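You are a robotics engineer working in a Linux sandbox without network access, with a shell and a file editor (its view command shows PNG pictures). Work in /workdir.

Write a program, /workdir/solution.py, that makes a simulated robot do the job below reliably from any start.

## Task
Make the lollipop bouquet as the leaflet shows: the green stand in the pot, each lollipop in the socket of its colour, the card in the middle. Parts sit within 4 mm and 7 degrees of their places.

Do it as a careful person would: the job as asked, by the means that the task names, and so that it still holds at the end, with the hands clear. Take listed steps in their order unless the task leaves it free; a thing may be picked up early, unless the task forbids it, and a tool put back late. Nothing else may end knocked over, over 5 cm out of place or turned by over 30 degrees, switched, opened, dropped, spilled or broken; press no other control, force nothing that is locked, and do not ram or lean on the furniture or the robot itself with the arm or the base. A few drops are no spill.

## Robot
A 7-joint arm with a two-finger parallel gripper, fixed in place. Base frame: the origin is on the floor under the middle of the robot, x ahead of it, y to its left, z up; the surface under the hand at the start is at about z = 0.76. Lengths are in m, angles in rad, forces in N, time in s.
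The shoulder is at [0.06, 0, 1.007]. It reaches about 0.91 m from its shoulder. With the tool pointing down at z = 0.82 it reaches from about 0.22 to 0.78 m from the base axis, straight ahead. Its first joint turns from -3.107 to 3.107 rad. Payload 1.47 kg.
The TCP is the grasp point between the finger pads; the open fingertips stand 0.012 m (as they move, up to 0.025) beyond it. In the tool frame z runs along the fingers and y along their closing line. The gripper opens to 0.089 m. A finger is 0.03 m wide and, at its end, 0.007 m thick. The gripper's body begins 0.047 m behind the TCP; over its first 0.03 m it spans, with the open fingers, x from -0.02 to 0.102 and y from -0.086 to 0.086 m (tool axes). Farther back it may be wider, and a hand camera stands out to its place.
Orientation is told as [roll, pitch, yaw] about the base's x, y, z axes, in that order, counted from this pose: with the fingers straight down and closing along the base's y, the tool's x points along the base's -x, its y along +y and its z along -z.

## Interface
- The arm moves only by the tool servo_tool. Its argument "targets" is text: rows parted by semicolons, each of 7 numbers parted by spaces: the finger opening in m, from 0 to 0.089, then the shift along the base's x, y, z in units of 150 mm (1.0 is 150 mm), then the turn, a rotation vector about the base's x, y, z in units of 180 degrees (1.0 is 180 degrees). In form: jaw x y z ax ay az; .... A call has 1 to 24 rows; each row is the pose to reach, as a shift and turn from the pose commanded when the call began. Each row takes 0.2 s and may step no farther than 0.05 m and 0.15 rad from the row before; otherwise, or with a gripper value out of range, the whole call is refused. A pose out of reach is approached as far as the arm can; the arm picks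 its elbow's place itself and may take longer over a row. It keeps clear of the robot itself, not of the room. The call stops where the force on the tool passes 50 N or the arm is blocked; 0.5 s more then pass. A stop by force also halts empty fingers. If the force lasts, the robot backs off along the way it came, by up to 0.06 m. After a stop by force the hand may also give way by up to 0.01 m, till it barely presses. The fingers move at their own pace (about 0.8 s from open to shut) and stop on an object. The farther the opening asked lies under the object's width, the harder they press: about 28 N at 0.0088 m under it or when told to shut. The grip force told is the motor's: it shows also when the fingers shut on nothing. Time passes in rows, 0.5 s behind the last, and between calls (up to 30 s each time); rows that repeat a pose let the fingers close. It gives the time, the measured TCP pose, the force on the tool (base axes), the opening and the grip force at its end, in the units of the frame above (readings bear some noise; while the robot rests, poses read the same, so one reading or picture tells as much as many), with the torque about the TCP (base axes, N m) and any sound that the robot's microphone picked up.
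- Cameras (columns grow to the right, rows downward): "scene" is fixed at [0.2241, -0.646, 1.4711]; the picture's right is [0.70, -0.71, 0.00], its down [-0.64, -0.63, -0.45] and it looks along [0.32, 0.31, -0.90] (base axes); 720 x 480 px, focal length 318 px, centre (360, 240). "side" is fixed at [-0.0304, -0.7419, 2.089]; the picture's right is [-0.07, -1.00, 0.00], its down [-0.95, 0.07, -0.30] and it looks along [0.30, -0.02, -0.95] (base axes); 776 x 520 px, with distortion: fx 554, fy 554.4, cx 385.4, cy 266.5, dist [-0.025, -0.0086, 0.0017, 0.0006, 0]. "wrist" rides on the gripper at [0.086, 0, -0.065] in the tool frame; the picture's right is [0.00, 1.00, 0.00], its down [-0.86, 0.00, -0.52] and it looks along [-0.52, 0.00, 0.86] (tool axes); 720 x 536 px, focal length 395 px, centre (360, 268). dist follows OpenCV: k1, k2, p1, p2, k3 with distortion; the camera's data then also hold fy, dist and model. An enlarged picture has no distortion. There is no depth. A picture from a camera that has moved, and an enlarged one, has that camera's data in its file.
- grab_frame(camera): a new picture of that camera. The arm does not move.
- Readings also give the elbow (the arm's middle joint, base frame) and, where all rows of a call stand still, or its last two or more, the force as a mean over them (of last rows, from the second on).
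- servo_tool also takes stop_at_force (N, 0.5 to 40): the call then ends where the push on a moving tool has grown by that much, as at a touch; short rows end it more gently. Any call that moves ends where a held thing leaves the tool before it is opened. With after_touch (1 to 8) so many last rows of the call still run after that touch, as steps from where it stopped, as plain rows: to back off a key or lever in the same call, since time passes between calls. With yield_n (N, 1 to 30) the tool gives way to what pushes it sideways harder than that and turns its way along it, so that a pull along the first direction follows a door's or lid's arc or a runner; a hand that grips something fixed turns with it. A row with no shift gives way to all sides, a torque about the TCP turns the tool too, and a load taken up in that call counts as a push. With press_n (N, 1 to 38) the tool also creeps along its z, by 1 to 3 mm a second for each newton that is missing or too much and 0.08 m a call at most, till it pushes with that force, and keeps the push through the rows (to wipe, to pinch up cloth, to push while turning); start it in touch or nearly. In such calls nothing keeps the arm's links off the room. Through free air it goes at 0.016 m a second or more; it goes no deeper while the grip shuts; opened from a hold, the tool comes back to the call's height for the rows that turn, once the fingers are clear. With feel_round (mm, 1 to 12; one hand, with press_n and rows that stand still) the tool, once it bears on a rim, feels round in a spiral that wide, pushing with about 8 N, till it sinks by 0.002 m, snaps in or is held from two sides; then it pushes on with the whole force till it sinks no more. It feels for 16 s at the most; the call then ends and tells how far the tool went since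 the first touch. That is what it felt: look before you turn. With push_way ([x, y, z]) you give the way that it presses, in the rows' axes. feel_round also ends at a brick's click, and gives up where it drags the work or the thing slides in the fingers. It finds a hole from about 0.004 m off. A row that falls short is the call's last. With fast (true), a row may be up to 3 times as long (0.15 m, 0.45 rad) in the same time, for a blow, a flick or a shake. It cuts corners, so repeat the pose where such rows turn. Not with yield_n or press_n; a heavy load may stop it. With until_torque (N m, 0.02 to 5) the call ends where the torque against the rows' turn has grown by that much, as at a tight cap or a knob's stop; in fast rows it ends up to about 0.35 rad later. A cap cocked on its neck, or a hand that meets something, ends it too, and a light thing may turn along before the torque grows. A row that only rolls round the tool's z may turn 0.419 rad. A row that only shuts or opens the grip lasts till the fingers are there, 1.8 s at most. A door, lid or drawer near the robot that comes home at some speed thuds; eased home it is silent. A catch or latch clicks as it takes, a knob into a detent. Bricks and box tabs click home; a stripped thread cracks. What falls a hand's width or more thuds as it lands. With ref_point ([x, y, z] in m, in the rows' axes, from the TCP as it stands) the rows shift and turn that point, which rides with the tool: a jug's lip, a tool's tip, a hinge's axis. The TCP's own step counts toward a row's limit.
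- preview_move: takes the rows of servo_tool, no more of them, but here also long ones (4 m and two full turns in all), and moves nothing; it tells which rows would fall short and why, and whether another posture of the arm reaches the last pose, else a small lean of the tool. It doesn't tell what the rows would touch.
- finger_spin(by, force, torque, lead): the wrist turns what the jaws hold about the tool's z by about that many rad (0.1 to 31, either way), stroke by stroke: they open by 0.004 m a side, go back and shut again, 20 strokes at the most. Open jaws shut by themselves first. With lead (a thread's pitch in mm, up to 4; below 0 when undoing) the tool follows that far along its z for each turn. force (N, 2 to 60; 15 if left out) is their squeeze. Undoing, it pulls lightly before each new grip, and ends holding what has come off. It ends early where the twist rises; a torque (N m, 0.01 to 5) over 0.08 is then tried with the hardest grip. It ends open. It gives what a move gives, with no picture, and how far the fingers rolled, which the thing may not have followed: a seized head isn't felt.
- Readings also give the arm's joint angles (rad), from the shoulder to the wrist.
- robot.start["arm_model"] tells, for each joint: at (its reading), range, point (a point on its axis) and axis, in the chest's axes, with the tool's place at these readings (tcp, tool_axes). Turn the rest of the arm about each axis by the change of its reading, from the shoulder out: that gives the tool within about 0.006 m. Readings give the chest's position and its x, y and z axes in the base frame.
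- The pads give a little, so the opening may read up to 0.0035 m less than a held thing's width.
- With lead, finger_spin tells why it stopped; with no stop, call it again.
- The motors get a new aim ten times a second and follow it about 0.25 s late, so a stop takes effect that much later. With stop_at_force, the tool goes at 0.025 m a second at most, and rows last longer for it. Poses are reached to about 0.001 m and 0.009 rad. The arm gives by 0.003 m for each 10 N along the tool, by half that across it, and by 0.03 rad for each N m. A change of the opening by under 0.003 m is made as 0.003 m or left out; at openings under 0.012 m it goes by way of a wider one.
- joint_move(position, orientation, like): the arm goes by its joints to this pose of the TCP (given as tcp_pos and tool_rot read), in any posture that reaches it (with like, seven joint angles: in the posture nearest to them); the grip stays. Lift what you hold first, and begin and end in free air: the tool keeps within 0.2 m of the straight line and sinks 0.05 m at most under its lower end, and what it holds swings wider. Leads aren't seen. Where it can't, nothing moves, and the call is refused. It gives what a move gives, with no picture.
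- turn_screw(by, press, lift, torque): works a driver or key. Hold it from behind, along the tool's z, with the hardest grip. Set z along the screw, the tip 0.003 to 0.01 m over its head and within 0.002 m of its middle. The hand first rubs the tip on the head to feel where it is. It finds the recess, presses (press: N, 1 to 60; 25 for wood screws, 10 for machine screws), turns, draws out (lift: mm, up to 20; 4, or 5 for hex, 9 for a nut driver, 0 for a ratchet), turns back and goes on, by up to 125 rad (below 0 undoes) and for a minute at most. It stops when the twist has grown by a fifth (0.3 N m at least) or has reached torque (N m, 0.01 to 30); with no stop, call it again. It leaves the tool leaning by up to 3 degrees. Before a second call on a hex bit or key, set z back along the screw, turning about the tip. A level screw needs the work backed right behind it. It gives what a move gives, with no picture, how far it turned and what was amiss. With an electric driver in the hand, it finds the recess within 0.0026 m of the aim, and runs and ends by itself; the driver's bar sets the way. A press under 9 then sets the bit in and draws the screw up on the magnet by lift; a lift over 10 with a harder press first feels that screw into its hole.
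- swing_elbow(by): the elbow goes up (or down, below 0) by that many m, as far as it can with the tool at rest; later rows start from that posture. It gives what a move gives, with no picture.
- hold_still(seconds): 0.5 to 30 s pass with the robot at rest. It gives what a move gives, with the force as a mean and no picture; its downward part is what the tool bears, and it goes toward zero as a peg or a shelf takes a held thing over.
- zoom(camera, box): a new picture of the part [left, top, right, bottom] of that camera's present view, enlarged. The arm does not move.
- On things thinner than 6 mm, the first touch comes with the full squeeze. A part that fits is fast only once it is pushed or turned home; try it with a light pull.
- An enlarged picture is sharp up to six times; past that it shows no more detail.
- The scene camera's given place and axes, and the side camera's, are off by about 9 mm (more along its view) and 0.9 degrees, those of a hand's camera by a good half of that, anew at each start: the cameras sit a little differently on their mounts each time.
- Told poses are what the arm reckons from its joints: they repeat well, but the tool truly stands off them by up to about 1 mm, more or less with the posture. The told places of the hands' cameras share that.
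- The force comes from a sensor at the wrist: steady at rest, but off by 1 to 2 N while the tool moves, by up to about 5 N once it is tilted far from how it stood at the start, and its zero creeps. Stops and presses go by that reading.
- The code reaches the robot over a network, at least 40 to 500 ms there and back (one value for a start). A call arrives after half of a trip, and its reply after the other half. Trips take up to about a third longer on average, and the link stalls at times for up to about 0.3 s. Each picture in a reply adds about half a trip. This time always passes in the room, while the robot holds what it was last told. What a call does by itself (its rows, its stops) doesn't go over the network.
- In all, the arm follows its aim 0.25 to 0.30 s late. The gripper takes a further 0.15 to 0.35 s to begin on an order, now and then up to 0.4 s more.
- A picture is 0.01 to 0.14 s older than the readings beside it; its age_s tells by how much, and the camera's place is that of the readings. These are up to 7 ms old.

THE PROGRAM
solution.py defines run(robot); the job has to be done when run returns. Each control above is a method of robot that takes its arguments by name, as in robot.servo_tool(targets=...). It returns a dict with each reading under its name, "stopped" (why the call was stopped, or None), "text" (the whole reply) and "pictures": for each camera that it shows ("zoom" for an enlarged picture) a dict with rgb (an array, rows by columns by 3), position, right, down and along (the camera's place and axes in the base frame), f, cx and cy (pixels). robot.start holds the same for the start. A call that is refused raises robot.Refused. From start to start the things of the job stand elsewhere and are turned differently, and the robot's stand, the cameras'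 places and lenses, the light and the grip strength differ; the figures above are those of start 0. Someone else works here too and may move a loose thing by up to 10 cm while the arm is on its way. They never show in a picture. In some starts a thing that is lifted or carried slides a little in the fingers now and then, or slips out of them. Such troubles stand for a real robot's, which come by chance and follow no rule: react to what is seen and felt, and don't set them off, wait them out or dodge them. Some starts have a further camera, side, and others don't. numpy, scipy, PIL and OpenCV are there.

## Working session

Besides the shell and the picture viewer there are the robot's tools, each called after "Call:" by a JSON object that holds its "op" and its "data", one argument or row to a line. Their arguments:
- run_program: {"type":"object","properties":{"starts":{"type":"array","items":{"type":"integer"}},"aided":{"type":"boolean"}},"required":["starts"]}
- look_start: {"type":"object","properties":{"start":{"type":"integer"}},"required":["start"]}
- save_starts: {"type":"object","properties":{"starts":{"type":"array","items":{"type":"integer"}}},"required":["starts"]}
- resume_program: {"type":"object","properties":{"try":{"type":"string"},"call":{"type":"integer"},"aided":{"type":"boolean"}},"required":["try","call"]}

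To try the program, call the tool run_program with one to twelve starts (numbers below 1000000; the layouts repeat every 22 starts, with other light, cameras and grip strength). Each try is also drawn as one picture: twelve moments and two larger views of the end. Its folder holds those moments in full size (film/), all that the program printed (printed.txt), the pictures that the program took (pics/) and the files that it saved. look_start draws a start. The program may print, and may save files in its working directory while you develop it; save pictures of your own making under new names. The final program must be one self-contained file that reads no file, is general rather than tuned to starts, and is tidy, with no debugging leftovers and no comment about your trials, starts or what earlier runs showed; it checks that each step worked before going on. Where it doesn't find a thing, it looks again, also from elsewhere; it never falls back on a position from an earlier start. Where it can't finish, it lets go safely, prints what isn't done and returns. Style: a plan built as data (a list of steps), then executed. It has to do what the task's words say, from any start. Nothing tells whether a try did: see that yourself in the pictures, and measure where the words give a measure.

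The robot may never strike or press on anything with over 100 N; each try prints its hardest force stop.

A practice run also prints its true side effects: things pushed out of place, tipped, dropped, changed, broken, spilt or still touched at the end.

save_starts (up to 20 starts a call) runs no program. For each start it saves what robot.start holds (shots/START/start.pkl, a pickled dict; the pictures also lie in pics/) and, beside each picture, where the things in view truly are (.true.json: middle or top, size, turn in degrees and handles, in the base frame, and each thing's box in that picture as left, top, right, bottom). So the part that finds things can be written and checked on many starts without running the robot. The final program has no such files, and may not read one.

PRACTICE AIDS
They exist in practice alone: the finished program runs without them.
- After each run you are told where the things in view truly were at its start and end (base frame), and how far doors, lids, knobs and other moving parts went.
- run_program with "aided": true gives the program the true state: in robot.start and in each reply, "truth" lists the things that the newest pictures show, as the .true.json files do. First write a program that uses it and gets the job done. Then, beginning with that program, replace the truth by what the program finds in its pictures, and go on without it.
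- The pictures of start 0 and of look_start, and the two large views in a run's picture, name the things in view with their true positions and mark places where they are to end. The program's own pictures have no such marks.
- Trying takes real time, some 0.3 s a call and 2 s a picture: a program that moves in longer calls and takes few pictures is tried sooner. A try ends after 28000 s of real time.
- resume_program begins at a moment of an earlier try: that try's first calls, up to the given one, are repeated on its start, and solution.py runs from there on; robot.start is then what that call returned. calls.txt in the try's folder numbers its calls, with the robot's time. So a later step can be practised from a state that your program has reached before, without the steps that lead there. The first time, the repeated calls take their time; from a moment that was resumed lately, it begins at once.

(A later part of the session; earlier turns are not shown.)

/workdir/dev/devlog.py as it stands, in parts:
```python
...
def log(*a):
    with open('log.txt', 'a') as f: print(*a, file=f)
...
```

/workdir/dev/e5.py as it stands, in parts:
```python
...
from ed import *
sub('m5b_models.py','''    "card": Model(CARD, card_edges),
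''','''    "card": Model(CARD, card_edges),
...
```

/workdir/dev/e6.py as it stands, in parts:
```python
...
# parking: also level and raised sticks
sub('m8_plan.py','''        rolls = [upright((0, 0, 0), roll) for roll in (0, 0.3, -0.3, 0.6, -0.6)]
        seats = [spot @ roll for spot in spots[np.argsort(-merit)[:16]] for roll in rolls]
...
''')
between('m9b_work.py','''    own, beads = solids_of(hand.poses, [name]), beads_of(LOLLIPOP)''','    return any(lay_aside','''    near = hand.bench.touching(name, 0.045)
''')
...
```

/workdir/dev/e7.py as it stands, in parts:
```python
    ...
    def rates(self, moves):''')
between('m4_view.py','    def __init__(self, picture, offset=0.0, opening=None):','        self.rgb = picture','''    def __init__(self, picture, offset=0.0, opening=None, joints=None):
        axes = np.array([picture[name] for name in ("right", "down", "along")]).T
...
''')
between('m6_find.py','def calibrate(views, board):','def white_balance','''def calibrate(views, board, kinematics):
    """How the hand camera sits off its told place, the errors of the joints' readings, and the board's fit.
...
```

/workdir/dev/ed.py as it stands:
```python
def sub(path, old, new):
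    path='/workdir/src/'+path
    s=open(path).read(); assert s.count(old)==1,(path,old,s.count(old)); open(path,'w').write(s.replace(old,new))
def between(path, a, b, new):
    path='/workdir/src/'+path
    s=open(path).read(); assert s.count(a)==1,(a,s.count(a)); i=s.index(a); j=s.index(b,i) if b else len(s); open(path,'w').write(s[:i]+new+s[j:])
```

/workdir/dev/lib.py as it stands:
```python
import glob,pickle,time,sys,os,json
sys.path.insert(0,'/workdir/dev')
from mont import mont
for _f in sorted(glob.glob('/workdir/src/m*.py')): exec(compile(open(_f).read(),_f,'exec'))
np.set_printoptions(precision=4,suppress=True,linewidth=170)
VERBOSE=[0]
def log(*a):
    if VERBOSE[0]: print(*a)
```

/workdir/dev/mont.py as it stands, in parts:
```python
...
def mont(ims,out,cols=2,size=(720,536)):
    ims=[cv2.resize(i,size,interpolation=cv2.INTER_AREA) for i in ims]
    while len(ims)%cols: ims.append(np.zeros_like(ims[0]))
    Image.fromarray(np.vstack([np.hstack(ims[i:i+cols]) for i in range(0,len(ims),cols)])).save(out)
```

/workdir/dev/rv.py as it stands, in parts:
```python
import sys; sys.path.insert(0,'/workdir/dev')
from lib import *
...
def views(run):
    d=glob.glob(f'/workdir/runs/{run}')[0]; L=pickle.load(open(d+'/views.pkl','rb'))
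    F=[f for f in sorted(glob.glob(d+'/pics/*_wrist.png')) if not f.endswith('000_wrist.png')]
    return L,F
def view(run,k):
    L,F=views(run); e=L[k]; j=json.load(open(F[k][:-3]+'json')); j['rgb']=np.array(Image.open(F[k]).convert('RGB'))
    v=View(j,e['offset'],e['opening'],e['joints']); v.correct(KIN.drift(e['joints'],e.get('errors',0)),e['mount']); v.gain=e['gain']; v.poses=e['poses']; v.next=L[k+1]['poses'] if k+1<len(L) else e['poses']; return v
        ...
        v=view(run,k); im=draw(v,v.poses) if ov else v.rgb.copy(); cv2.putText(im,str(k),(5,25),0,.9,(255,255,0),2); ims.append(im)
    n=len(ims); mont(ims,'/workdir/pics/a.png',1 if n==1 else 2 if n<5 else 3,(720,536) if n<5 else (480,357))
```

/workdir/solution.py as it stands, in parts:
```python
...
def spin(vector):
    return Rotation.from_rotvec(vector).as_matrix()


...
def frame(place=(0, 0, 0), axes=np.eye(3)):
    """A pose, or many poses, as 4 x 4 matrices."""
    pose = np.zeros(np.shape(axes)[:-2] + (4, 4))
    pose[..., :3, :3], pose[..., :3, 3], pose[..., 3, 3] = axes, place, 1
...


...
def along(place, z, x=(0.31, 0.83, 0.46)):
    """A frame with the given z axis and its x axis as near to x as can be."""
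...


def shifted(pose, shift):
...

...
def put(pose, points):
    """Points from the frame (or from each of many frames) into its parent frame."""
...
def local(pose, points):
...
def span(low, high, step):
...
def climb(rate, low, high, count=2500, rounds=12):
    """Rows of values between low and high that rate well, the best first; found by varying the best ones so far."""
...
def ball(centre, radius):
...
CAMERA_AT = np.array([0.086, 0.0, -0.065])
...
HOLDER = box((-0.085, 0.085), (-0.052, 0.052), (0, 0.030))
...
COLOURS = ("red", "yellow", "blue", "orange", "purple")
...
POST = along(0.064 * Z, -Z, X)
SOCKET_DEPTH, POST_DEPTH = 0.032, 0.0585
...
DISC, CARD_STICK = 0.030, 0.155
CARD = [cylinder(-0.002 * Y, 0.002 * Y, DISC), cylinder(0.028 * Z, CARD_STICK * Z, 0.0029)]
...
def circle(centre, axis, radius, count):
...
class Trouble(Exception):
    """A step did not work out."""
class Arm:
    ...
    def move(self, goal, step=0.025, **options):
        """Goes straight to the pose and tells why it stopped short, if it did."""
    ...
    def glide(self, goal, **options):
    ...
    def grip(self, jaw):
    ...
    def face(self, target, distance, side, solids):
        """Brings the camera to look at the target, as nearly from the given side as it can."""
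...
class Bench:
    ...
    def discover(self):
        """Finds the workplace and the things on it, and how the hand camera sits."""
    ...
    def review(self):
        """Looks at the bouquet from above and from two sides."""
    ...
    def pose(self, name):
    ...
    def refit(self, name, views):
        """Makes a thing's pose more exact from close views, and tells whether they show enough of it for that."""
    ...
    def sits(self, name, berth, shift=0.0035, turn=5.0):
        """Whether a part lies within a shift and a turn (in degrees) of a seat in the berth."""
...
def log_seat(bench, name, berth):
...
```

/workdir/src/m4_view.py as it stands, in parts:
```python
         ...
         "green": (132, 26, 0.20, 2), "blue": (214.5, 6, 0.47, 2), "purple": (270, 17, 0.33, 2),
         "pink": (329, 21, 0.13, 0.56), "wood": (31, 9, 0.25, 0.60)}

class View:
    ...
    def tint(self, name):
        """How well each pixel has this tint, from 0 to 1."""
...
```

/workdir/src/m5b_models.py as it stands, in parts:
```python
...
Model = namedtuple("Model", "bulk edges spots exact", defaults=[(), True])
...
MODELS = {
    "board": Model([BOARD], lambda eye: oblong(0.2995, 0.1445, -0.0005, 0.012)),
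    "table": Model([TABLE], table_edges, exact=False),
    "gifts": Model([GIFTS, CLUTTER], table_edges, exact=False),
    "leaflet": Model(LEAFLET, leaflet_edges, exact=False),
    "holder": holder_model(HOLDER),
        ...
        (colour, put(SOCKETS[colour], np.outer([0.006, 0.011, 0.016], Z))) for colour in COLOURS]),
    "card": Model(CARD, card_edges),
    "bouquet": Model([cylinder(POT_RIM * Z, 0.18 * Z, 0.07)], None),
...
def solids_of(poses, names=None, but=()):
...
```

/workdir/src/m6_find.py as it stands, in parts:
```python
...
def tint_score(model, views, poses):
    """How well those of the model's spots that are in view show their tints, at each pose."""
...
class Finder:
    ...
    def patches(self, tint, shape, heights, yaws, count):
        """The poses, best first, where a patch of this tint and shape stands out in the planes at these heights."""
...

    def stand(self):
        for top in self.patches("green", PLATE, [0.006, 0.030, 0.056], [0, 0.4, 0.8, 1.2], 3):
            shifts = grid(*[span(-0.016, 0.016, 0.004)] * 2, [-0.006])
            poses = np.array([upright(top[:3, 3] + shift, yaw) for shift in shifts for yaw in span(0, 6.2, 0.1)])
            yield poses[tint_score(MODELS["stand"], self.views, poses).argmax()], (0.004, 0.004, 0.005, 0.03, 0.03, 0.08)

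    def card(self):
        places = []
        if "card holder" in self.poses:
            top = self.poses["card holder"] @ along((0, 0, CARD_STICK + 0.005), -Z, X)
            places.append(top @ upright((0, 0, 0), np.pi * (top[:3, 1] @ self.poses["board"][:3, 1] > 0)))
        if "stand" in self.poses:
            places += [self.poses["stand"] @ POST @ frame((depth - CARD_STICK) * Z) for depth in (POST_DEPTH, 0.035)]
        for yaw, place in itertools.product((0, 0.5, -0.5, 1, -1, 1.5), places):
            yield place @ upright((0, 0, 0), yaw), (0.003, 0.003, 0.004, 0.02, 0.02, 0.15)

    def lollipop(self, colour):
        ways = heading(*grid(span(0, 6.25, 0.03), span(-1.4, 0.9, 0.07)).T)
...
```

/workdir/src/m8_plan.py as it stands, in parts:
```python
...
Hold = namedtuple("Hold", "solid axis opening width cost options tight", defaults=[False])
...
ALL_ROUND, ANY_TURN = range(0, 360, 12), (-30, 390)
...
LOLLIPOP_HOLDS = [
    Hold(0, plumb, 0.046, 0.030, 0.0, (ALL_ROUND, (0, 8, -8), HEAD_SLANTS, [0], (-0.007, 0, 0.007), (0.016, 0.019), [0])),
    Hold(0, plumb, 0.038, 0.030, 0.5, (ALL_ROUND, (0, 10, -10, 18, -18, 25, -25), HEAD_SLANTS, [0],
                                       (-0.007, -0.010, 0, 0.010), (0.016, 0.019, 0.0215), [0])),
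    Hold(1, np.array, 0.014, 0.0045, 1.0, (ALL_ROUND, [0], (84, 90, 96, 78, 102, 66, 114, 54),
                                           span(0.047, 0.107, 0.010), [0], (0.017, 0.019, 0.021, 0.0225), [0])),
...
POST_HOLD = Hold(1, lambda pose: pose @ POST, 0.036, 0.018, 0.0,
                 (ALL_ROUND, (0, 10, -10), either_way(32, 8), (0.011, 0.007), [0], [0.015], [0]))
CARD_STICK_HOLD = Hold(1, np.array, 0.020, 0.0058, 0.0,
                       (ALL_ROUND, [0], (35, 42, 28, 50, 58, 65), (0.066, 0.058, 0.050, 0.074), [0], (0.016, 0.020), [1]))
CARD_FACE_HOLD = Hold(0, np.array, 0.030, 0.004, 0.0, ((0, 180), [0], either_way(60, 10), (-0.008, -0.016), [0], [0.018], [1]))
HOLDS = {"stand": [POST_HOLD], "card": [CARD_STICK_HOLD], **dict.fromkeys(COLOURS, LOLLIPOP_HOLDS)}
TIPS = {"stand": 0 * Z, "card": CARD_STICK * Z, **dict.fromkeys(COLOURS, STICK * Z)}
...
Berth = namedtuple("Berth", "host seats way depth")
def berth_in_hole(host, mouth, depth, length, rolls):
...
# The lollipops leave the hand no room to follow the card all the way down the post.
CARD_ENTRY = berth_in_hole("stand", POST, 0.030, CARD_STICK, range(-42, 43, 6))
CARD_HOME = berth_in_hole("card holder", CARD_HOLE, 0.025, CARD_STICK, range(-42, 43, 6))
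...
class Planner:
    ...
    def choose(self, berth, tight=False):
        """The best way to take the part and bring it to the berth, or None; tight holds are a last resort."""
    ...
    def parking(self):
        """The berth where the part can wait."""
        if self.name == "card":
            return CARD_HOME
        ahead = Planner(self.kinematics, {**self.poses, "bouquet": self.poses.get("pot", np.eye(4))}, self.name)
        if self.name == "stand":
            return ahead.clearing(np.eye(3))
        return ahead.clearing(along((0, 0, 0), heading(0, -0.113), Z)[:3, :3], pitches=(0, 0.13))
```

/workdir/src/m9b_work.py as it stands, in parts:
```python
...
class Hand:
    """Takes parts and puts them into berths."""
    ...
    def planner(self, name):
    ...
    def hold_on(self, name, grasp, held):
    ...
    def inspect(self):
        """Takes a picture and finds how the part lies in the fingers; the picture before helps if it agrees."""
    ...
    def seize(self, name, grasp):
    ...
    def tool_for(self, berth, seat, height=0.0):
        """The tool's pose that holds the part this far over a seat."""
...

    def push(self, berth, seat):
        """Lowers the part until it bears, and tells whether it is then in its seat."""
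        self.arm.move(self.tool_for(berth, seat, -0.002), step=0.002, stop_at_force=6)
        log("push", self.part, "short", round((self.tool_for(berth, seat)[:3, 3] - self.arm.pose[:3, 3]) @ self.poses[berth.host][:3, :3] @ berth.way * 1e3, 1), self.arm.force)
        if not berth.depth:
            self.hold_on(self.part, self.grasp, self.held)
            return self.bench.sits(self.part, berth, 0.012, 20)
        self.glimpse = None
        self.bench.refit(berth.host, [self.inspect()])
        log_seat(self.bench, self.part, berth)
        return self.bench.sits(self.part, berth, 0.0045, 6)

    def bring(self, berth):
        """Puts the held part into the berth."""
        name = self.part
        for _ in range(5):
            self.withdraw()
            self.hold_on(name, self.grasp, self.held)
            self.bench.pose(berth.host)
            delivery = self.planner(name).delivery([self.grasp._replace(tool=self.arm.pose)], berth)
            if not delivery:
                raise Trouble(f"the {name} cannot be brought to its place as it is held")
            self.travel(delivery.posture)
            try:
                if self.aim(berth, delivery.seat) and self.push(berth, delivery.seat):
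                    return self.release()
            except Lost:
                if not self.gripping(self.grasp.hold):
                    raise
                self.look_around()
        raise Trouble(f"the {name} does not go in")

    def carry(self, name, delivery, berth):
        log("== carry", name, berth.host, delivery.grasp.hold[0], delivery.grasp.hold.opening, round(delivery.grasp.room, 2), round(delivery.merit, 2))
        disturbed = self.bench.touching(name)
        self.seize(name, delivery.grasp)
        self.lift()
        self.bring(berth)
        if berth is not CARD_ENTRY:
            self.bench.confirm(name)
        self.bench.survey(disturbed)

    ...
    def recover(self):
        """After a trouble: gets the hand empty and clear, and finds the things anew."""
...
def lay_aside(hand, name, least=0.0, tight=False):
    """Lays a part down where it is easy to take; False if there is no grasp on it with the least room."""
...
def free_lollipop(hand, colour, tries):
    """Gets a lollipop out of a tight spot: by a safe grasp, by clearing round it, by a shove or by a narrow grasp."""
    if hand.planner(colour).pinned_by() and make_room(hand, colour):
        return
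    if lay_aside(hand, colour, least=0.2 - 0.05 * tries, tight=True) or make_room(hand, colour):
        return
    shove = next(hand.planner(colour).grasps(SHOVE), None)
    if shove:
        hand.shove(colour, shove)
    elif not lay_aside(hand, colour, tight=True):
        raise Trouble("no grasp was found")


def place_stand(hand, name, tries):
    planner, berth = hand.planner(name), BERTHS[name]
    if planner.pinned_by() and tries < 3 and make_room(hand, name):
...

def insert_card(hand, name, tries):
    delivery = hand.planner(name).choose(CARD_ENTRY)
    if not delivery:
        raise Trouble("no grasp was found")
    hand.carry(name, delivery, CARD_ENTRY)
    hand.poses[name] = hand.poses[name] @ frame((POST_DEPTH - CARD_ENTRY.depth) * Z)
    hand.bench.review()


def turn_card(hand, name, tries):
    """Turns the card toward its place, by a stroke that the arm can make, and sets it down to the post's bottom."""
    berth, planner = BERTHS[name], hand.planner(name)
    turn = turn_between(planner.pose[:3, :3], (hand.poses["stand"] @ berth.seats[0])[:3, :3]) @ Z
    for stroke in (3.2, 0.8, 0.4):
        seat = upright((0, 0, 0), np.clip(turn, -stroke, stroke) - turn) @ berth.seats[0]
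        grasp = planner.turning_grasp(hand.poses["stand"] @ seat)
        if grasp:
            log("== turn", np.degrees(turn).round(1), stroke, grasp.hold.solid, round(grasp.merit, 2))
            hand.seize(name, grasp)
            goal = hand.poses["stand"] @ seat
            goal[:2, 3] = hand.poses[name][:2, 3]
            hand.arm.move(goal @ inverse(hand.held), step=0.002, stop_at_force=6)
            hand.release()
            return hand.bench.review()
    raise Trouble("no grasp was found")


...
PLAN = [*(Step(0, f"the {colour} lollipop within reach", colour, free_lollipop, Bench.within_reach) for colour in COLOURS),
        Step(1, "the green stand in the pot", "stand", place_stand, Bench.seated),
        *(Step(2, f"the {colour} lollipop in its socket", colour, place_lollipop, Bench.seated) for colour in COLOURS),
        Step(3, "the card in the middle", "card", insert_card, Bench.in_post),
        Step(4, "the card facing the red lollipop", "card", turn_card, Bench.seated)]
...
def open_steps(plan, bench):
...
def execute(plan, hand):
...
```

```bash
cd /workdir && python3 - <<'E'
import glob,re,numpy as np
for d in sorted(glob.glob('runs/01[5-8]*')+glob.glob('runs/020*')):
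    T=[];S=[]
    on=False
    for l in open(d+'/log.txt'):
        if l.startswith('== carry'): on=l.split()[2]=='card'
        if on and l.startswith('  held card'):
            T.append([float(x) for x in l.split('tip [')[1].split(']')[0].split()]+[float(l.split('turn [')[1].split(']')[0].split()[1])])
        if on and l.startswith('push card'): S.append((len(T),l.split()[3],l.split('[')[1].strip()))
    if T: T=np.array(T); print(d[5:],'z',T[:5,2],'turn',T[:5,3],S[:1])
E
```

```text
015_start2 z [82.1 82.2 82.3 82.2] turn [ 0.3 -0.2 -0.1  0.1] [(3, '-2.9', '1.7 -0.8  0.3]')]
015_start4 z [83.  84.3 84.7 85.1] turn [-0.8 -0.6 -0.3 -0.3] [(3, '-2.4', '-1.8  1.4 -1.5]')]
016_start1 z [82.4 80.8 81.  81.4] turn [-1.3  0.5 -0.2 -0.3] [(3, '-1.9', '-0.6 -0.3 -0.2]')]
016_start5 z [77.1 77.3 78.1 78.4 79.2] turn [ 0.6 -0.1 -0.6 -0.5 -0.7] [(4, '-1.9', '0.   0.3 -0.2]')]
016_start6 z [81.3 80.6 80.8 83.  80.7] turn [ 2.   0.1 -0.2 -1.1  1.3] [(4, '-2.4', '-0.3 -0.5  0. ]')]
017_start10 z [77.6 77.8 78.5 77.3] turn [ 0.6  0.1 -0.3  0.6] [(3, '-1.9', '-0.3 -0.3 -0.6]')]
017_start11 z [76.8 78.4 78.6 79.6 81.1] turn [ 5.2 -2.9 -0.3 -0.1 -1. ] [(4, '-2.6', '-0.1 -0.5 -0.2]')]
017_start22 z [81.5 82.8 84.6 85.1] turn [-0.  -0.7 -0.3 -0.3] [(3, '-1.1', '-1.6 -0.5  1.1]')]
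017_start44 z [82.6 84.3 86.4 86.5 86.8] turn [-0.1 -0.8 -0.2  0.6 -0.2] [(4, '-2.0', '0.1 -0.8 -0.6]')]
017_start7 z [76.5 75.8 77.7 79.4 79.9] turn [ 0.4  0.  -1.2 -0.7 -0.4] [(4, '-2.0', '-2.4  0.6  1.1]')]
017_start8 z [79.5 79.2 77.6 78.9 79.8] turn [ 1.6  0.2  0.6 -0.5  0. ] [(3, '31.6', '0.3 0.5 1.1]')]
018_start23 z [79.8 80.2 81.5 81.3] turn [ 0.9 -0.1 -0.3  0.2] [(3, '-2.1', '0.  -0.8 -0.8]')]
018_start25 z [81.4 81.2 80.9 79.2] turn [ 0.5 -0.1 -0.1  1.3] [(3, '-1.8', '0.3 -0.1  0.6]')]
018_start28 z [79.8 81.4 83.8 83.8] turn [ 2.4 -0.7 -0.6  0.1] [(3, '-2.5', '-1.3 -0.3  0.4]')]
018_start3 z [82.  84.1 85.4 85.3] turn [ 0.4 -0.5 -0.7  0.1] [(3, '-2.0', '-0.2  0.4 -0.4]')]
018_start9 z [80.7 81.7 81.2 79.4] turn [ 0.8 -0.6  0.2  1.6] [(3, '-1.5', '1.4 -0.8  1.5]')]
020_start22 z [80.4 81.6 82.9 82.8] turn [ 1.2 -0.5 -0.6  0.1] [(3, '-1.9', '0.9 -0.5  0.1]')]
020_start26 z [81.5 82.9 82.9 83.2] turn [ 0.1 -0.6 -0.1 -0.2] [(3, '-1.9', '1.3 -0.3 -0.8]')]
020_start27 z [80.6 83.6 85.5 87. ] turn [ 1.4 -0.3 -0.6 -1.1] [(3, '-2.4', '-0.1  0.2 -0.7]')]
020_start30 z [82.8 82.6 83.3 83.7 83.1] turn [-0.6  1.   0.6  0.2  0.4] [(4, '1.0', '0.1 -0.1  3.6]')]
020_start47 z [81.8 82.4 83.  84.5] turn [-0.4  0.1 -0.2 -1.1] [(3, '-2.1', '-1.1  0.6  0.3]')]
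020_start69 z [80.6 79.8 79.2 78.8 78.9] turn [ 0.8  0.  -0.   0.1  0.1] [(3, '31.3', '-0.3 -0.2  0.5]')]
```

```bash
cd /workdir && cat > dev/e8.py <<'E'
from ed import *
sub('m4_view.py','''"wood": (31, 9, 0.25, 0.60)}''','''"wood": (31, 9, 0.25, 0.60), "cream": (40, 18, 0.07, 0.27)}''')
sub('m5b_models.py','''    "card": Model(CARD, card_edges),''','''    "card": Model(CARD, card_edges, [("cream", circle(np.zeros(3), Y, 0.021, 16)[:, :3]),
                                     ("wood", np.outer(span(0.036, 0.15, 0.008), Z))]),''')
sub('m6_find.py','''    def stand(self):''','''    def tumbled(self, name, tint, shape, middle):
        """Searches all ways in which a thing may lie with its middle near a patch of its tint."""
        for top in self.patches(tint, shape, [0.0, 0.02, 0.04, 0.07, 0.1, 0.14], [0], 2):
            def poses(rows):
                return frame(top[:3, 3] + rows[:, :3], spin(rows[:, 3:])) @ frame(-middle)

            reach = np.array([0.025, 0.025, 0.025, np.pi, np.pi, np.pi])
            best = climb(lambda rows: tint_score(MODELS[name], self.views, poses(rows)), -reach, reach, 10000)
            yield poses(best)[0], (0.004, 0.004, 0.004, 0.05, 0.05, 0.12)

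    def stand(self):''')
sub('m6_find.py','''(0.004, 0.004, 0.005, 0.03, 0.03, 0.08)
''','''(0.004, 0.004, 0.005, 0.03, 0.03, 0.08)
        yield from self.tumbled("stand", "green", ball((0, 0, 0), 0.03), 0.015 * Z)
''')
sub('m6_find.py','''(0.003, 0.003, 0.004, 0.02, 0.02, 0.15)
''','''(0.003, 0.003, 0.004, 0.02, 0.02, 0.15)
        yield from self.tumbled("card", "cream", ball((0, 0, 0), DISC), 0 * Z)
''')
sub('m8_plan.py','''CARD_FACE_HOLD = ''','''LYING_CARD_HOLD = Hold(1, np.array, 0.014, 0.0058, 1.0, (ANY_TURN, [0], (90, 30, 150), (0.08, 0.047, 0.14), [0],
                                                         (0.017, 0.0235), (0, 1)), True)
TIPPED_POST_HOLD = POST_HOLD._replace(cost=1.0, tight=True, options=(
    ANY_TURN, (0, -40, 40), (0, -75, 75), (0.011, 0.005, 0.014), (0, -0.008, 0.008), (0.015, 0.02), (0, 1)))
CARD_FACE_HOLD = ''')
sub('m8_plan.py','''HOLDS = {"stand": [POST_HOLD], "card": [CARD_STICK_HOLD], **dict.fromkeys(COLOURS, LOLLIPOP_HOLDS)}''','''HOLDS = {"stand": [POST_HOLD, TIPPED_POST_HOLD], "card": [CARD_STICK_HOLD, LYING_CARD_HOLD],
         **dict.fromkeys(COLOURS, LOLLIPOP_HOLDS)}''')
between('m8_plan.py','CARD_ENTRY = ','\n\n# -----','''CARD_ENTRIES = [berth_in_hole("stand", POST, 0.030, CARD_STICK, rolls) for rolls in (range(-42, 43, 6), ALL_ROUND)]

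# A card that has fallen waits flat on the lollipop holder, with its stick out over an edge.
CARD_REST = Berth("holder", np.array([
    along((HOLDER.half - 0.042) * (way + aside * np.cross(Z, way)) + 0.0335 * Z, way, side * np.cross(Z, way))
    for way in (X, Y, -X, -Y) for aside in (0, 1, -1) for side in (1, -1)]), -Z, 0.0)
''')
sub('m8_plan.py','return CARD_HOME','return CARD_REST')
between('m9b_work.py','    def push(self, berth, seat):','    def bring(self','''    def push(self, berth, seat):
        """Lowers the part until it bears, and tells whether it is then in its seat.

        A tip that bears on the mouth tells how far it truly is from the camera; the aim is mended by that."""
        goal = seat
        for _ in range(3):
            self.arm.move(self.tool_for(berth, goal, -0.002), step=0.002, stop_at_force=6)
            log("push", self.part, "short", round((self.tool_for(berth, seat)[:3, 3] - self.arm.pose[:3, 3]) @ self.poses[berth.host][:3, :3] @ berth.way * 1e3, 1), self.arm.force)
            if not berth.depth:
                self.hold_on(self.part, self.grasp, self.held)
                return self.bench.sits(self.part, berth, 0.012, 20)
            self.glimpse = None
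            self.bench.refit(berth.host, [self.inspect()])
            log_seat(self.bench, self.part, berth)
            if self.bench.sits(self.part, berth, 0.0045, 6):
                return True
            tip, eye = local(self.poses[berth.host], put(self.arm.pose, [put(self.held, TIPS[self.part]), CAMERA_AT]))
            height = (put(seat, TIPS[self.part]) - tip) @ berth.way - berth.depth
            if abs(height) > 0.007:
                break
            goal = shifted(seat, height * (berth.way - (tip - eye) / ((tip - eye) @ berth.way)))
            self.arm.glide(self.tool_for(berth, goal, berth.depth + height + 0.004), step=0.002, stop_at_force=5)
        return False

''')
sub('m9b_work.py','if berth is not CARD_ENTRY:','if (name, berth.host) != ("card", "stand"):')
between('m9b_work.py','def insert_card','def turn_card','''def insert_card(hand, name, tries):
    for entry in CARD_ENTRIES:
        delivery = hand.planner(name).choose(entry)
        if delivery:
            hand.carry(name, delivery, entry)
            hand.poses[name] = hand.poses[name] @ frame((POST_DEPTH - entry.depth) * Z)
            return hand.bench.review()
    if not lay_aside(hand, name, tight=True):
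        raise Trouble("no grasp was found")


''')
sub('m9b_work.py','''            return
    raise Trouble("no grasp was found")


def place_lollipop''','''            return
    if not lay_aside(hand, name, tight=True):
        raise Trouble("no grasp was found")


def place_lollipop''')
E
cd dev && python3 e8.py && cd .. && cat > dev/hook_card.py <<'E'


def run(robot):
    hand = Hand(robot); arm = hand.arm
    hand.bench.discover()
    execute(PLAN[5:6], hand)
    chance = np.random.default_rng(int(abs(robot.start["pictures"]["wrist"]["position"][0]) * 1e5))
    delivery = hand.planner("card").choose(CARD_ENTRIES[0])
    hand.seize("card", delivery.grasp)
    arm.move(shifted(arm.pose, chance.uniform(0.035, 0.08) * Z + chance.normal(size=3) * [0.003, 0.003, 0]), step=0.005)
    arm.grip(0.03); robot.hold_still(seconds=2)
    log("== dropped")
    hand.recover()
    if "card" not in hand.poses: return
    execute(PLAN[11:], hand)
    arm.face(hand.bench.pose("pot")[:3, 3], 0.48, Z, solids_of(hand.poses))
    print([s.words for s in open_steps(PLAN[11:], hand.bench)])
E
sh dev/mk.sh && cat dev/hook_card.py >> solution.py && python3 -m pyflakes solution.py; echo built
```

```text
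built
python3.13: No module named pyflakes
```

Call:
{"op": "run_program", "data": {
  "starts": [0,1,2,4,7,8]
}}

```text
start 0: the program ran to its end; ended at 165 s after 91 calls; force stops 0; side effects: none; picture: runs/021_start0/film.png
truly, at the start (base frame, m): pink flower pot middle [0.416, -0.587, 0.802], turned -45.0 degrees; green stand middle [0.166, -0.605, 0.801], turned -89.0 degrees; red lollipop middle [0.333, -0.521, 0.778], turned -78.0 degrees; yellow lollipop middle [0.713, -0.273, 0.769], turned 78.0 degrees; blue lollipop middle [0.289, -0.457, 0.775], turned 57.0 degrees; orange lollipop middle [0.535, -0.2, 0.769], turned -118.0 degrees; purple lollipop middle [0.422, -0.38, 0.778], turned 168.0 degrees; round greeting card middle [0.273, -0.741, 0.867], turned -135.0 degrees; lollipop holder middle [0.534, -0.392, 0.784], turned -135.0 degrees; grey work board middle [0.4, -0.527, 0.764], turned -135.0 degrees
truly, at the end (base frame, m): pink flower pot middle [0.416, -0.587, 0.802], turned -45.0 degrees; green stand middle [0.416, -0.587, 0.851], turned -135.0 degrees; red lollipop middle [0.333, -0.521, 0.778], turned -78.0 degrees; yellow lollipop middle [0.713, -0.273, 0.769], turned 78.0 degrees; blue lollipop middle [0.289, -0.457, 0.775], turned 57.0 degrees; orange lollipop middle [0.535, -0.2, 0.769], turned -118.0 degrees; purple lollipop middle [0.422, -0.38, 0.778], turned 168.0 degrees; round greeting card middle [0.33, -0.84, 0.769], turned -165.0 degrees; lollipop holder middle [0.534, -0.392, 0.784], turned -135.0 degrees
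truly, parts that move: upper blank right front tab turns from 90 (shut) to 0 (open) degrees: -0 at the start, -0 to -0 on the way, -0 at the end; lower blank right front tab turns from 90 (shut) to 0 (open) degrees: -0 at the start, -0 to -0 on the way, -0 at the end

start 1: the program ran to its end; ended at 308 s after 178 calls; force stops 0; side effects: none; picture: runs/021_start1/film.png
truly, at the start (base frame, m): pink flower pot middle [0.362, -0.569, 0.802], turned 127.0 degrees; green stand middle [0.141, -0.674, 0.801], turned 106.0 degrees; red lollipop middle [0.522, -0.28, 0.774], turned 148.0 degrees; yellow lollipop middle [0.254, -0.529, 0.777], turned 31.0 degrees; blue lollipop middle [0.426, -0.47, 0.778], turned 41.0 degrees; orange lollipop middle [0.296, -0.468, 0.777], turned -147.0 degrees; purple lollipop middle [0.628, -0.407, 0.774], turned -45.0 degrees; round greeting card middle [0.247, -0.768, 0.867], turned -135.0 degrees
truly, at the end (base frame, m): pink flower pot middle [0.362, -0.569, 0.802], turned 127.0 degrees; green stand middle [0.361, -0.569, 0.851], turned -143.0 degrees; red lollipop middle [0.522, -0.28, 0.774], turned 148.0 degrees; yellow lollipop middle [0.254, -0.529, 0.777], turned 31.0 degrees; blue lollipop middle [0.426, -0.47, 0.778], turned 41.0 degrees; orange lollipop middle [0.296, -0.468, 0.777], turned -147.0 degrees; purple lollipop middle [0.628, -0.407, 0.774], turned -45.0 degrees; round greeting card middle [0.361, -0.569, 0.917], turned 33.0 degrees; grey work board middle [0.373, -0.554, 0.764], turned -135.0 degrees; lollipop holder middle [0.507, -0.419, 0.784], turned -135.0 degrees; leaflet middle [0.545, -0.746, 0.893], turned -135.0 degrees; card holder middle [0.246, -0.765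, 0.784], turned -135.0 degrees
[]

start 2: the program ran to its end; ended at 150 s after 93 calls; force stops 0; side effects: none; picture: runs/021_start2/film.png
truly, at the start (base frame, m): pink flower pot middle [0.354, -0.529, 0.802], turned -32.0 degrees; green stand middle [0.203, -0.564, 0.801], turned -173.0 degrees; red lollipop middle [0.678, -0.328, 0.769], turned -134.0 degrees; yellow lollipop middle [0.376, -0.373, 0.778], turned -66.0 degrees; blue lollipop middle [0.47, -0.546, 0.778], turned -59.0 degrees; orange lollipop middle [0.643, -0.41, 0.778], turned 103.0 degrees; purple lollipop middle [0.48, -0.318, 0.778], turned -78.0 degrees; round greeting card middle [0.273, -0.741, 0.867], turned -135.0 degrees; grey work board middle [0.4, -0.527, 0.764], turned -135.0 degrees; lollipop holder middle [0.534, -0.392, 0.784], turned -135.0 degrees
truly, at the end (base frame, m): pink flower pot middle [0.354, -0.529, 0.802], turned -32.0 degrees; green stand middle [0.354, -0.529, 0.851], turned -122.0 degrees; red lollipop middle [0.678, -0.328, 0.769], turned -134.0 degrees; yellow lollipop middle [0.376, -0.373, 0.778], turned -66.0 degrees; blue lollipop middle [0.47, -0.546, 0.778], turned -59.0 degrees; orange lollipop middle [0.643, -0.41, 0.778], turned 103.0 degrees; purple lollipop middle [0.48, -0.318, 0.778], turned -78.0 degrees; round greeting card middle [0.325, -0.744, 0.795], turned 83.0 degrees; lollipop holder middle [0.534, -0.392, 0.784], turned -135.0 degrees
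truly, parts that move: upper blank right front tab turns from 90 (shut) to 0 (open) degrees: -0 at the start, -0 to -0 on the way, -0 at the end; lower blank right front tab turns from 90 (shut) to 0 (open) degrees: -0 at the start, -0 to -0 on the way, -0 at the end

start 4: the program ran to its end; ended at 481 s after 249 calls; force stops 0; side effects: none; picture: runs/021_start4/film.png
truly, at the start (base frame, m): pink flower pot middle [0.417, -0.488, 0.802], turned -68.0 degrees; green stand middle [0.245, -0.683, 0.801], turned 101.0 degrees; red lollipop middle [0.691, -0.213, 0.769], turned -173.0 degrees; yellow lollipop middle [0.597, -0.277, 0.777], turned -61.0 degrees; blue lollipop middle [0.382, -0.591, 0.778], turned -126.0 degrees; orange lollipop middle [0.519, -0.288, 0.773], turned -172.0 degrees; purple lollipop middle [0.518, -0.544, 0.778], turned 163.0 degrees; round greeting card middle [0.344, -0.741, 0.867], turned -135.0 degrees
truly, at the end (base frame, m): pink flower pot middle [0.417, -0.488, 0.802], turned -68.0 degrees; green stand middle [0.418, -0.488, 0.851], turned -158.0 degrees; red lollipop middle [0.691, -0.213, 0.769], turned -173.0 degrees; yellow lollipop middle [0.597, -0.277, 0.777], turned -61.0 degrees; blue lollipop middle [0.382, -0.591, 0.778], turned -126.0 degrees; orange lollipop middle [0.519, -0.288, 0.773], turned -172.0 degrees; purple lollipop middle [0.518, -0.544, 0.778], turned 163.0 degrees; round greeting card middle [0.322, -0.857, 0.764], turned -107.0 degrees; grey work board middle [0.47, -0.527, 0.764], turned -135.0 degrees; lollipop holder middle [0.605, -0.392, 0.784], turned -135.0 degrees
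truly, parts that move: upper blank right front tab turns from 90 (shut) to 0 (open) degrees: -0 at the start, -0 to -0 on the way, -0 at the end; lower blank right front tab turns from 90 (shut) to 0 (open) degrees: -0 at the start, -0 to -0 on the way, -0 at the end
Trouble with the card in the middle: no grasp was found.
Trouble with the card in the middle: no grasp was found.
Trouble with the card in the middle: no grasp was found.
Trouble with the card in the middle: no grasp was found.
Trouble with the card in the middle: no grasp was found.
Trouble with the card in the middle: no grasp was found.
Trouble with the card in the middle: no grasp was found.
Trouble with the card in the middle: no grasp was found.
Trouble with the card in the middle: no grasp was found.
Trouble with the card in the middle: no grasp was found.
Trouble with the card in the middle: no grasp was found.
Trouble with the card in the middle: no grasp was found.
['the card in the middle', 'the card facing the red lollipop']

start 7: the program ran to its end; ended at 377 s after 238 calls; force stops 0; side effects: none; picture: runs/021_start7/film.png
truly, at the start (base frame, m): pink flower pot middle [0.239, -0.686, 0.802], turned 87.0 degrees; green stand middle [0.112, -0.574, 0.801], turned 11.0 degrees; red lollipop middle [0.264, -0.564, 0.778], turned 116.0 degrees; yellow lollipop middle [0.309, -0.347, 0.773], turned 89.0 degrees; blue lollipop middle [0.538, -0.499, 0.775], turned -129.0 degrees; orange lollipop middle [0.33, -0.456, 0.778], turned -176.0 degrees; purple lollipop middle [0.306, -0.278, 0.764], turned -79.0 degrees; round greeting card middle [0.167, -0.776, 0.867], turned -135.0 degrees
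truly, at the end (base frame, m): pink flower pot middle [0.239, -0.686, 0.802], turned 87.0 degrees; green stand middle [0.239, -0.686, 0.851], turned -93.0 degrees; red lollipop middle [0.264, -0.564, 0.778], turned 116.0 degrees; yellow lollipop middle [0.309, -0.347, 0.773], turned 89.0 degrees; blue lollipop middle [0.538, -0.499, 0.775], turned -129.0 degrees; orange lollipop middle [0.33, -0.456, 0.778], turned -176.0 degrees; purple lollipop middle [0.306, -0.278, 0.764], turned -79.0 degrees; round greeting card middle [0.239, -0.686, 0.917], turned -94.0 degrees; card holder middle [0.166, -0.774, 0.784], turned -135.0 degrees; leaflet middle [0.449, -0.788, 0.893], turned -135.0 degrees; grey work board middle [0.294, -0.562, 0.764], turned -135.0 degrees
Trouble with the green stand in the pot: the stand cannot be brought to its place as it is held.
Trouble with the green stand in the pot: the stand cannot be brought to its place as it is held.
[]

start 8: the program ran to its end; ended at 147 s after 89 calls; force stops 0; side effects: none; picture: runs/021_start8/film.png
truly, at the start (base frame, m): pink flower pot middle [0.4, -0.503, 0.802], turned -68.0 degrees; green stand middle [0.202, -0.583, 0.801], turned -6.0 degrees; red lollipop middle [0.661, -0.328, 0.774], turned 4.0 degrees; yellow lollipop middle [0.62, -0.273, 0.769], turned -148.0 degrees; blue lollipop middle [0.353, -0.599, 0.778], turned -137.0 degrees; orange lollipop middle [0.325, -0.366, 0.777], turned -111.0 degrees; purple lollipop middle [0.595, -0.413, 0.778], turned -26.0 degrees; round greeting card middle [0.237, -0.706, 0.867], turned -135.0 degrees; card holder middle [0.237, -0.704, 0.784], turned -135.0 degrees; grey work board middle [0.364, -0.491, 0.764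], turned -135.0 degrees
truly, at the end (base frame, m): pink flower pot middle [0.4, -0.503, 0.802], turned -68.0 degrees; green stand middle [0.401, -0.503, 0.851], turned -158.0 degrees; red lollipop middle [0.661, -0.328, 0.774], turned 4.0 degrees; yellow lollipop middle [0.62, -0.273, 0.769], turned -148.0 degrees; blue lollipop middle [0.353, -0.599, 0.778], turned -137.0 degrees; orange lollipop middle [0.325, -0.366, 0.777], turned -111.0 degrees; purple lollipop middle [0.595, -0.413, 0.778], turned -26.0 degrees; round greeting card middle [0.305, -0.772, 0.784], turned -145.0 degrees; lollipop holder middle [0.499, -0.357, 0.784], turned -135.0 degrees
truly, parts that move: upper blank right front tab turns from 90 (shut) to 0 (open) degrees: -0 at the start, -0 to -0 on the way, -0 at the end; lower blank right front tab turns from 90 (shut) to 0 (open) degrees: -0 at the start, -0 to -0 on the way, -0 at the end
```

```bash
cd /workdir; python3 dev/sum.py '021*'; rm -f pics/a.png; cat > dev/t16.py <<'E'
import sys; sys.path.insert(0,'/workdir/dev')
from rv import *
ims=[]
for d in sorted(glob.glob('/workdir/runs/'+sys.argv[1])):
    run=d.split('/')[-1]; t=open(d+'/log.txt').read(); k=int(t.split('== dropped')[1].split('picture ')[1].split()[0]); print(run,k)
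    for j in map(int,sys.argv[2:]):
        v=view(run,k+j); im=v.rgb.copy(); cv2.putText(im,run+' '+str(k+j),(5,25),0,.9,(255,255,0),2); ims.append(im)
mont(ims,'/workdir/pics/a.png',3,(640,476))
E
python3 dev/t16.py '021*' 3
```

```text
021_start0  | stand>pot h1 1.0/3.81 ok ?card ?card
021_start1  | stand>pot h1 1.0/3.88 ok | card>holder h1 0.51/-0.11 refused turned5.6 held0.59 ok moved:card,5.9 | card>stand h1 0.27/2.34 moved:card,8.9 refit:stand,0.0,1 refit:stand,0.96,20 ok | turn 29.4 moved:card,6.2
021_start2  | stand>pot h1 1.0/3.95 ok ?card ?card
021_start4  ?blue | stand>pot h1 1.0/3.74 ok !no grasp was found !no grasp was found !no grasp was found !no grasp was found !no grasp was found !no grasp was found !no grasp was found !no grasp was found !no grasp was found !no grasp was found !no grasp was found !no grasp was found
021_start7  | stand>pot h1 1.0/3.63 turned9.5 !the stand cannot be brought to its place as it is held ok | stand>pot h1 1.0/3.62 turned9.5 !the stand cannot be brought to its place as it is held ok | stand>pot h1 1.0/3.29 ok | card>stand h1 1.0/3.79 refit:stand,0.92,24 ok ?yellow | turn 41.5 ?yellow
021_start8  | stand>pot h1 1.0/3.76 ok ?card ?card
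021_start0 17
021_start1 17
021_start2 17
021_start4 24
021_start7 39
021_start8 17
```

View /workdir/pics/a.png

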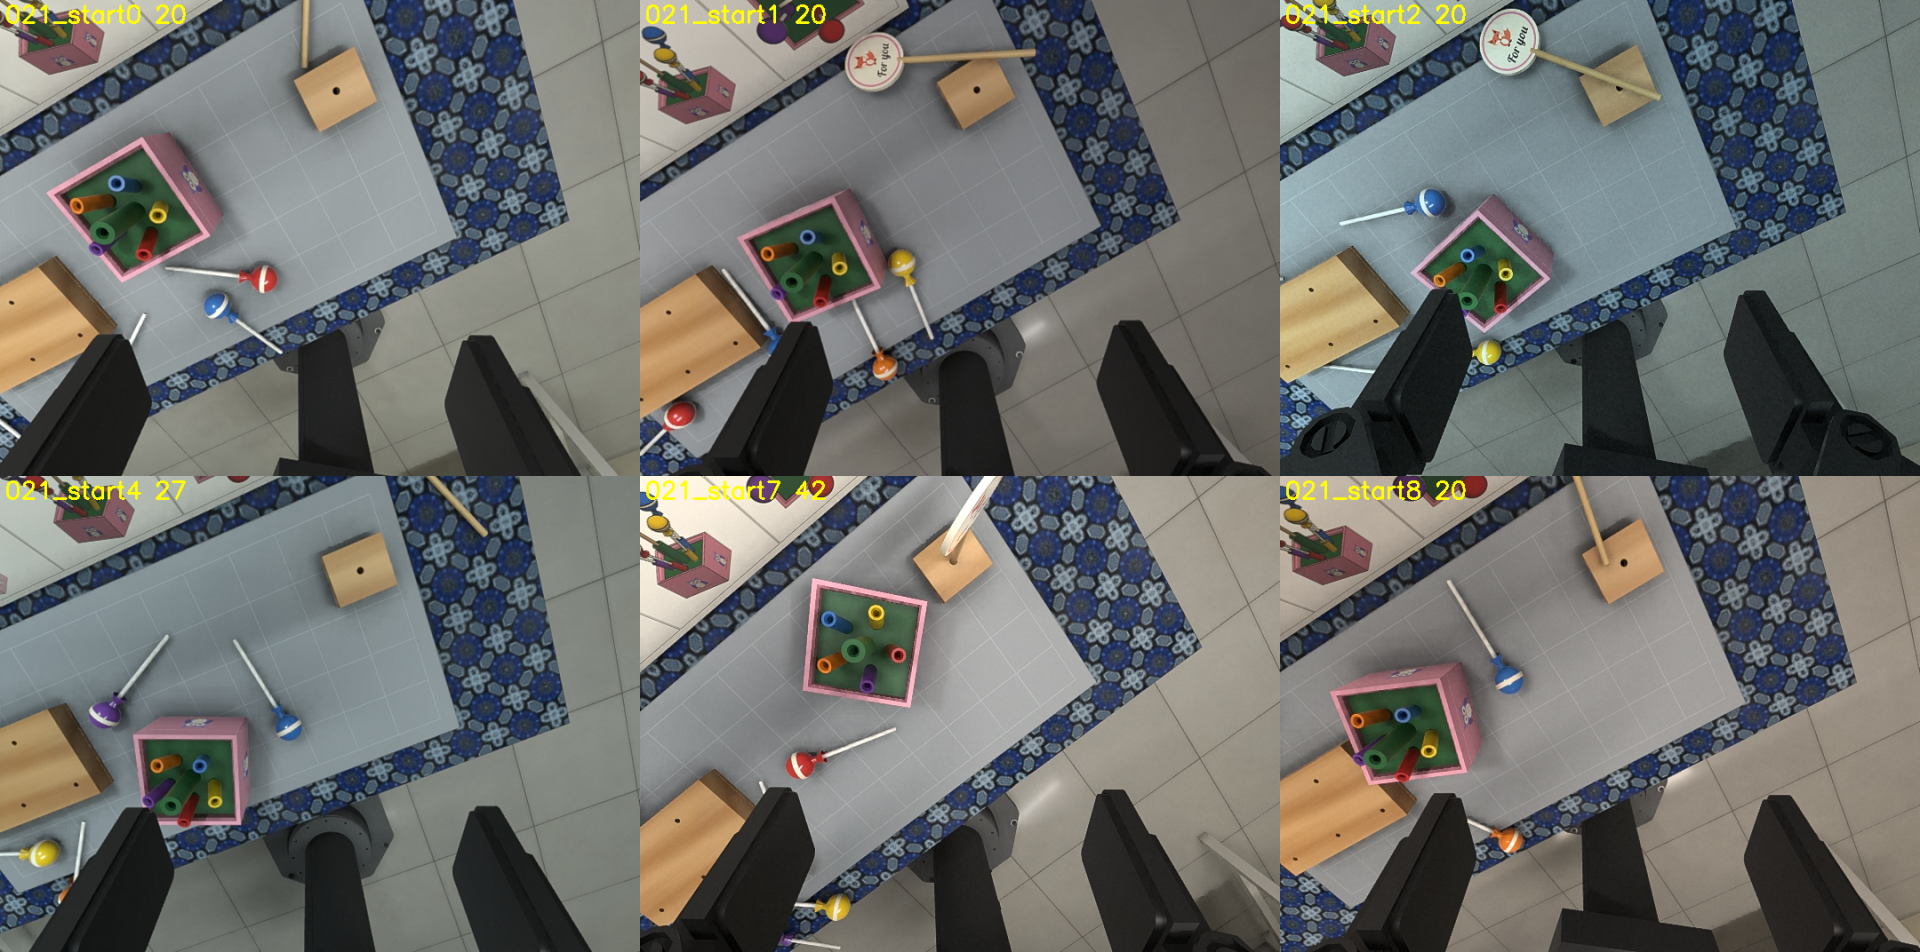

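```bash
cd /workdir && rm -f pics/a.png; cat > dev/t17.py <<'E'
import sys; sys.path.insert(0,'/workdir/dev')
from rv import *
VERBOSE[0]=0
ims=[]
for d in sorted(glob.glob('/workdir/runs/021_start[0248]')):
    run=d.split('/')[-1]; t=open(d+'/log.txt').read(); k=int(t.split('== dropped')[1].split('picture ')[1].split()[0])
    for j in (4,7,8):
        v=view(run,k+j); im=v.rgb.copy(); im[v.tint('cream')>0.5]=(255,0,255); im[v.tint('wood')>0.5]=(0,255,0); cv2.putText(im,run+' '+str(k+j),(5,25),0,.9,(255,255,0),2); ims.append(im)
mont(ims,'/workdir/pics/a.png',3,(600,446))
E
python3 dev/t17.py
```

```text
(no output)
```

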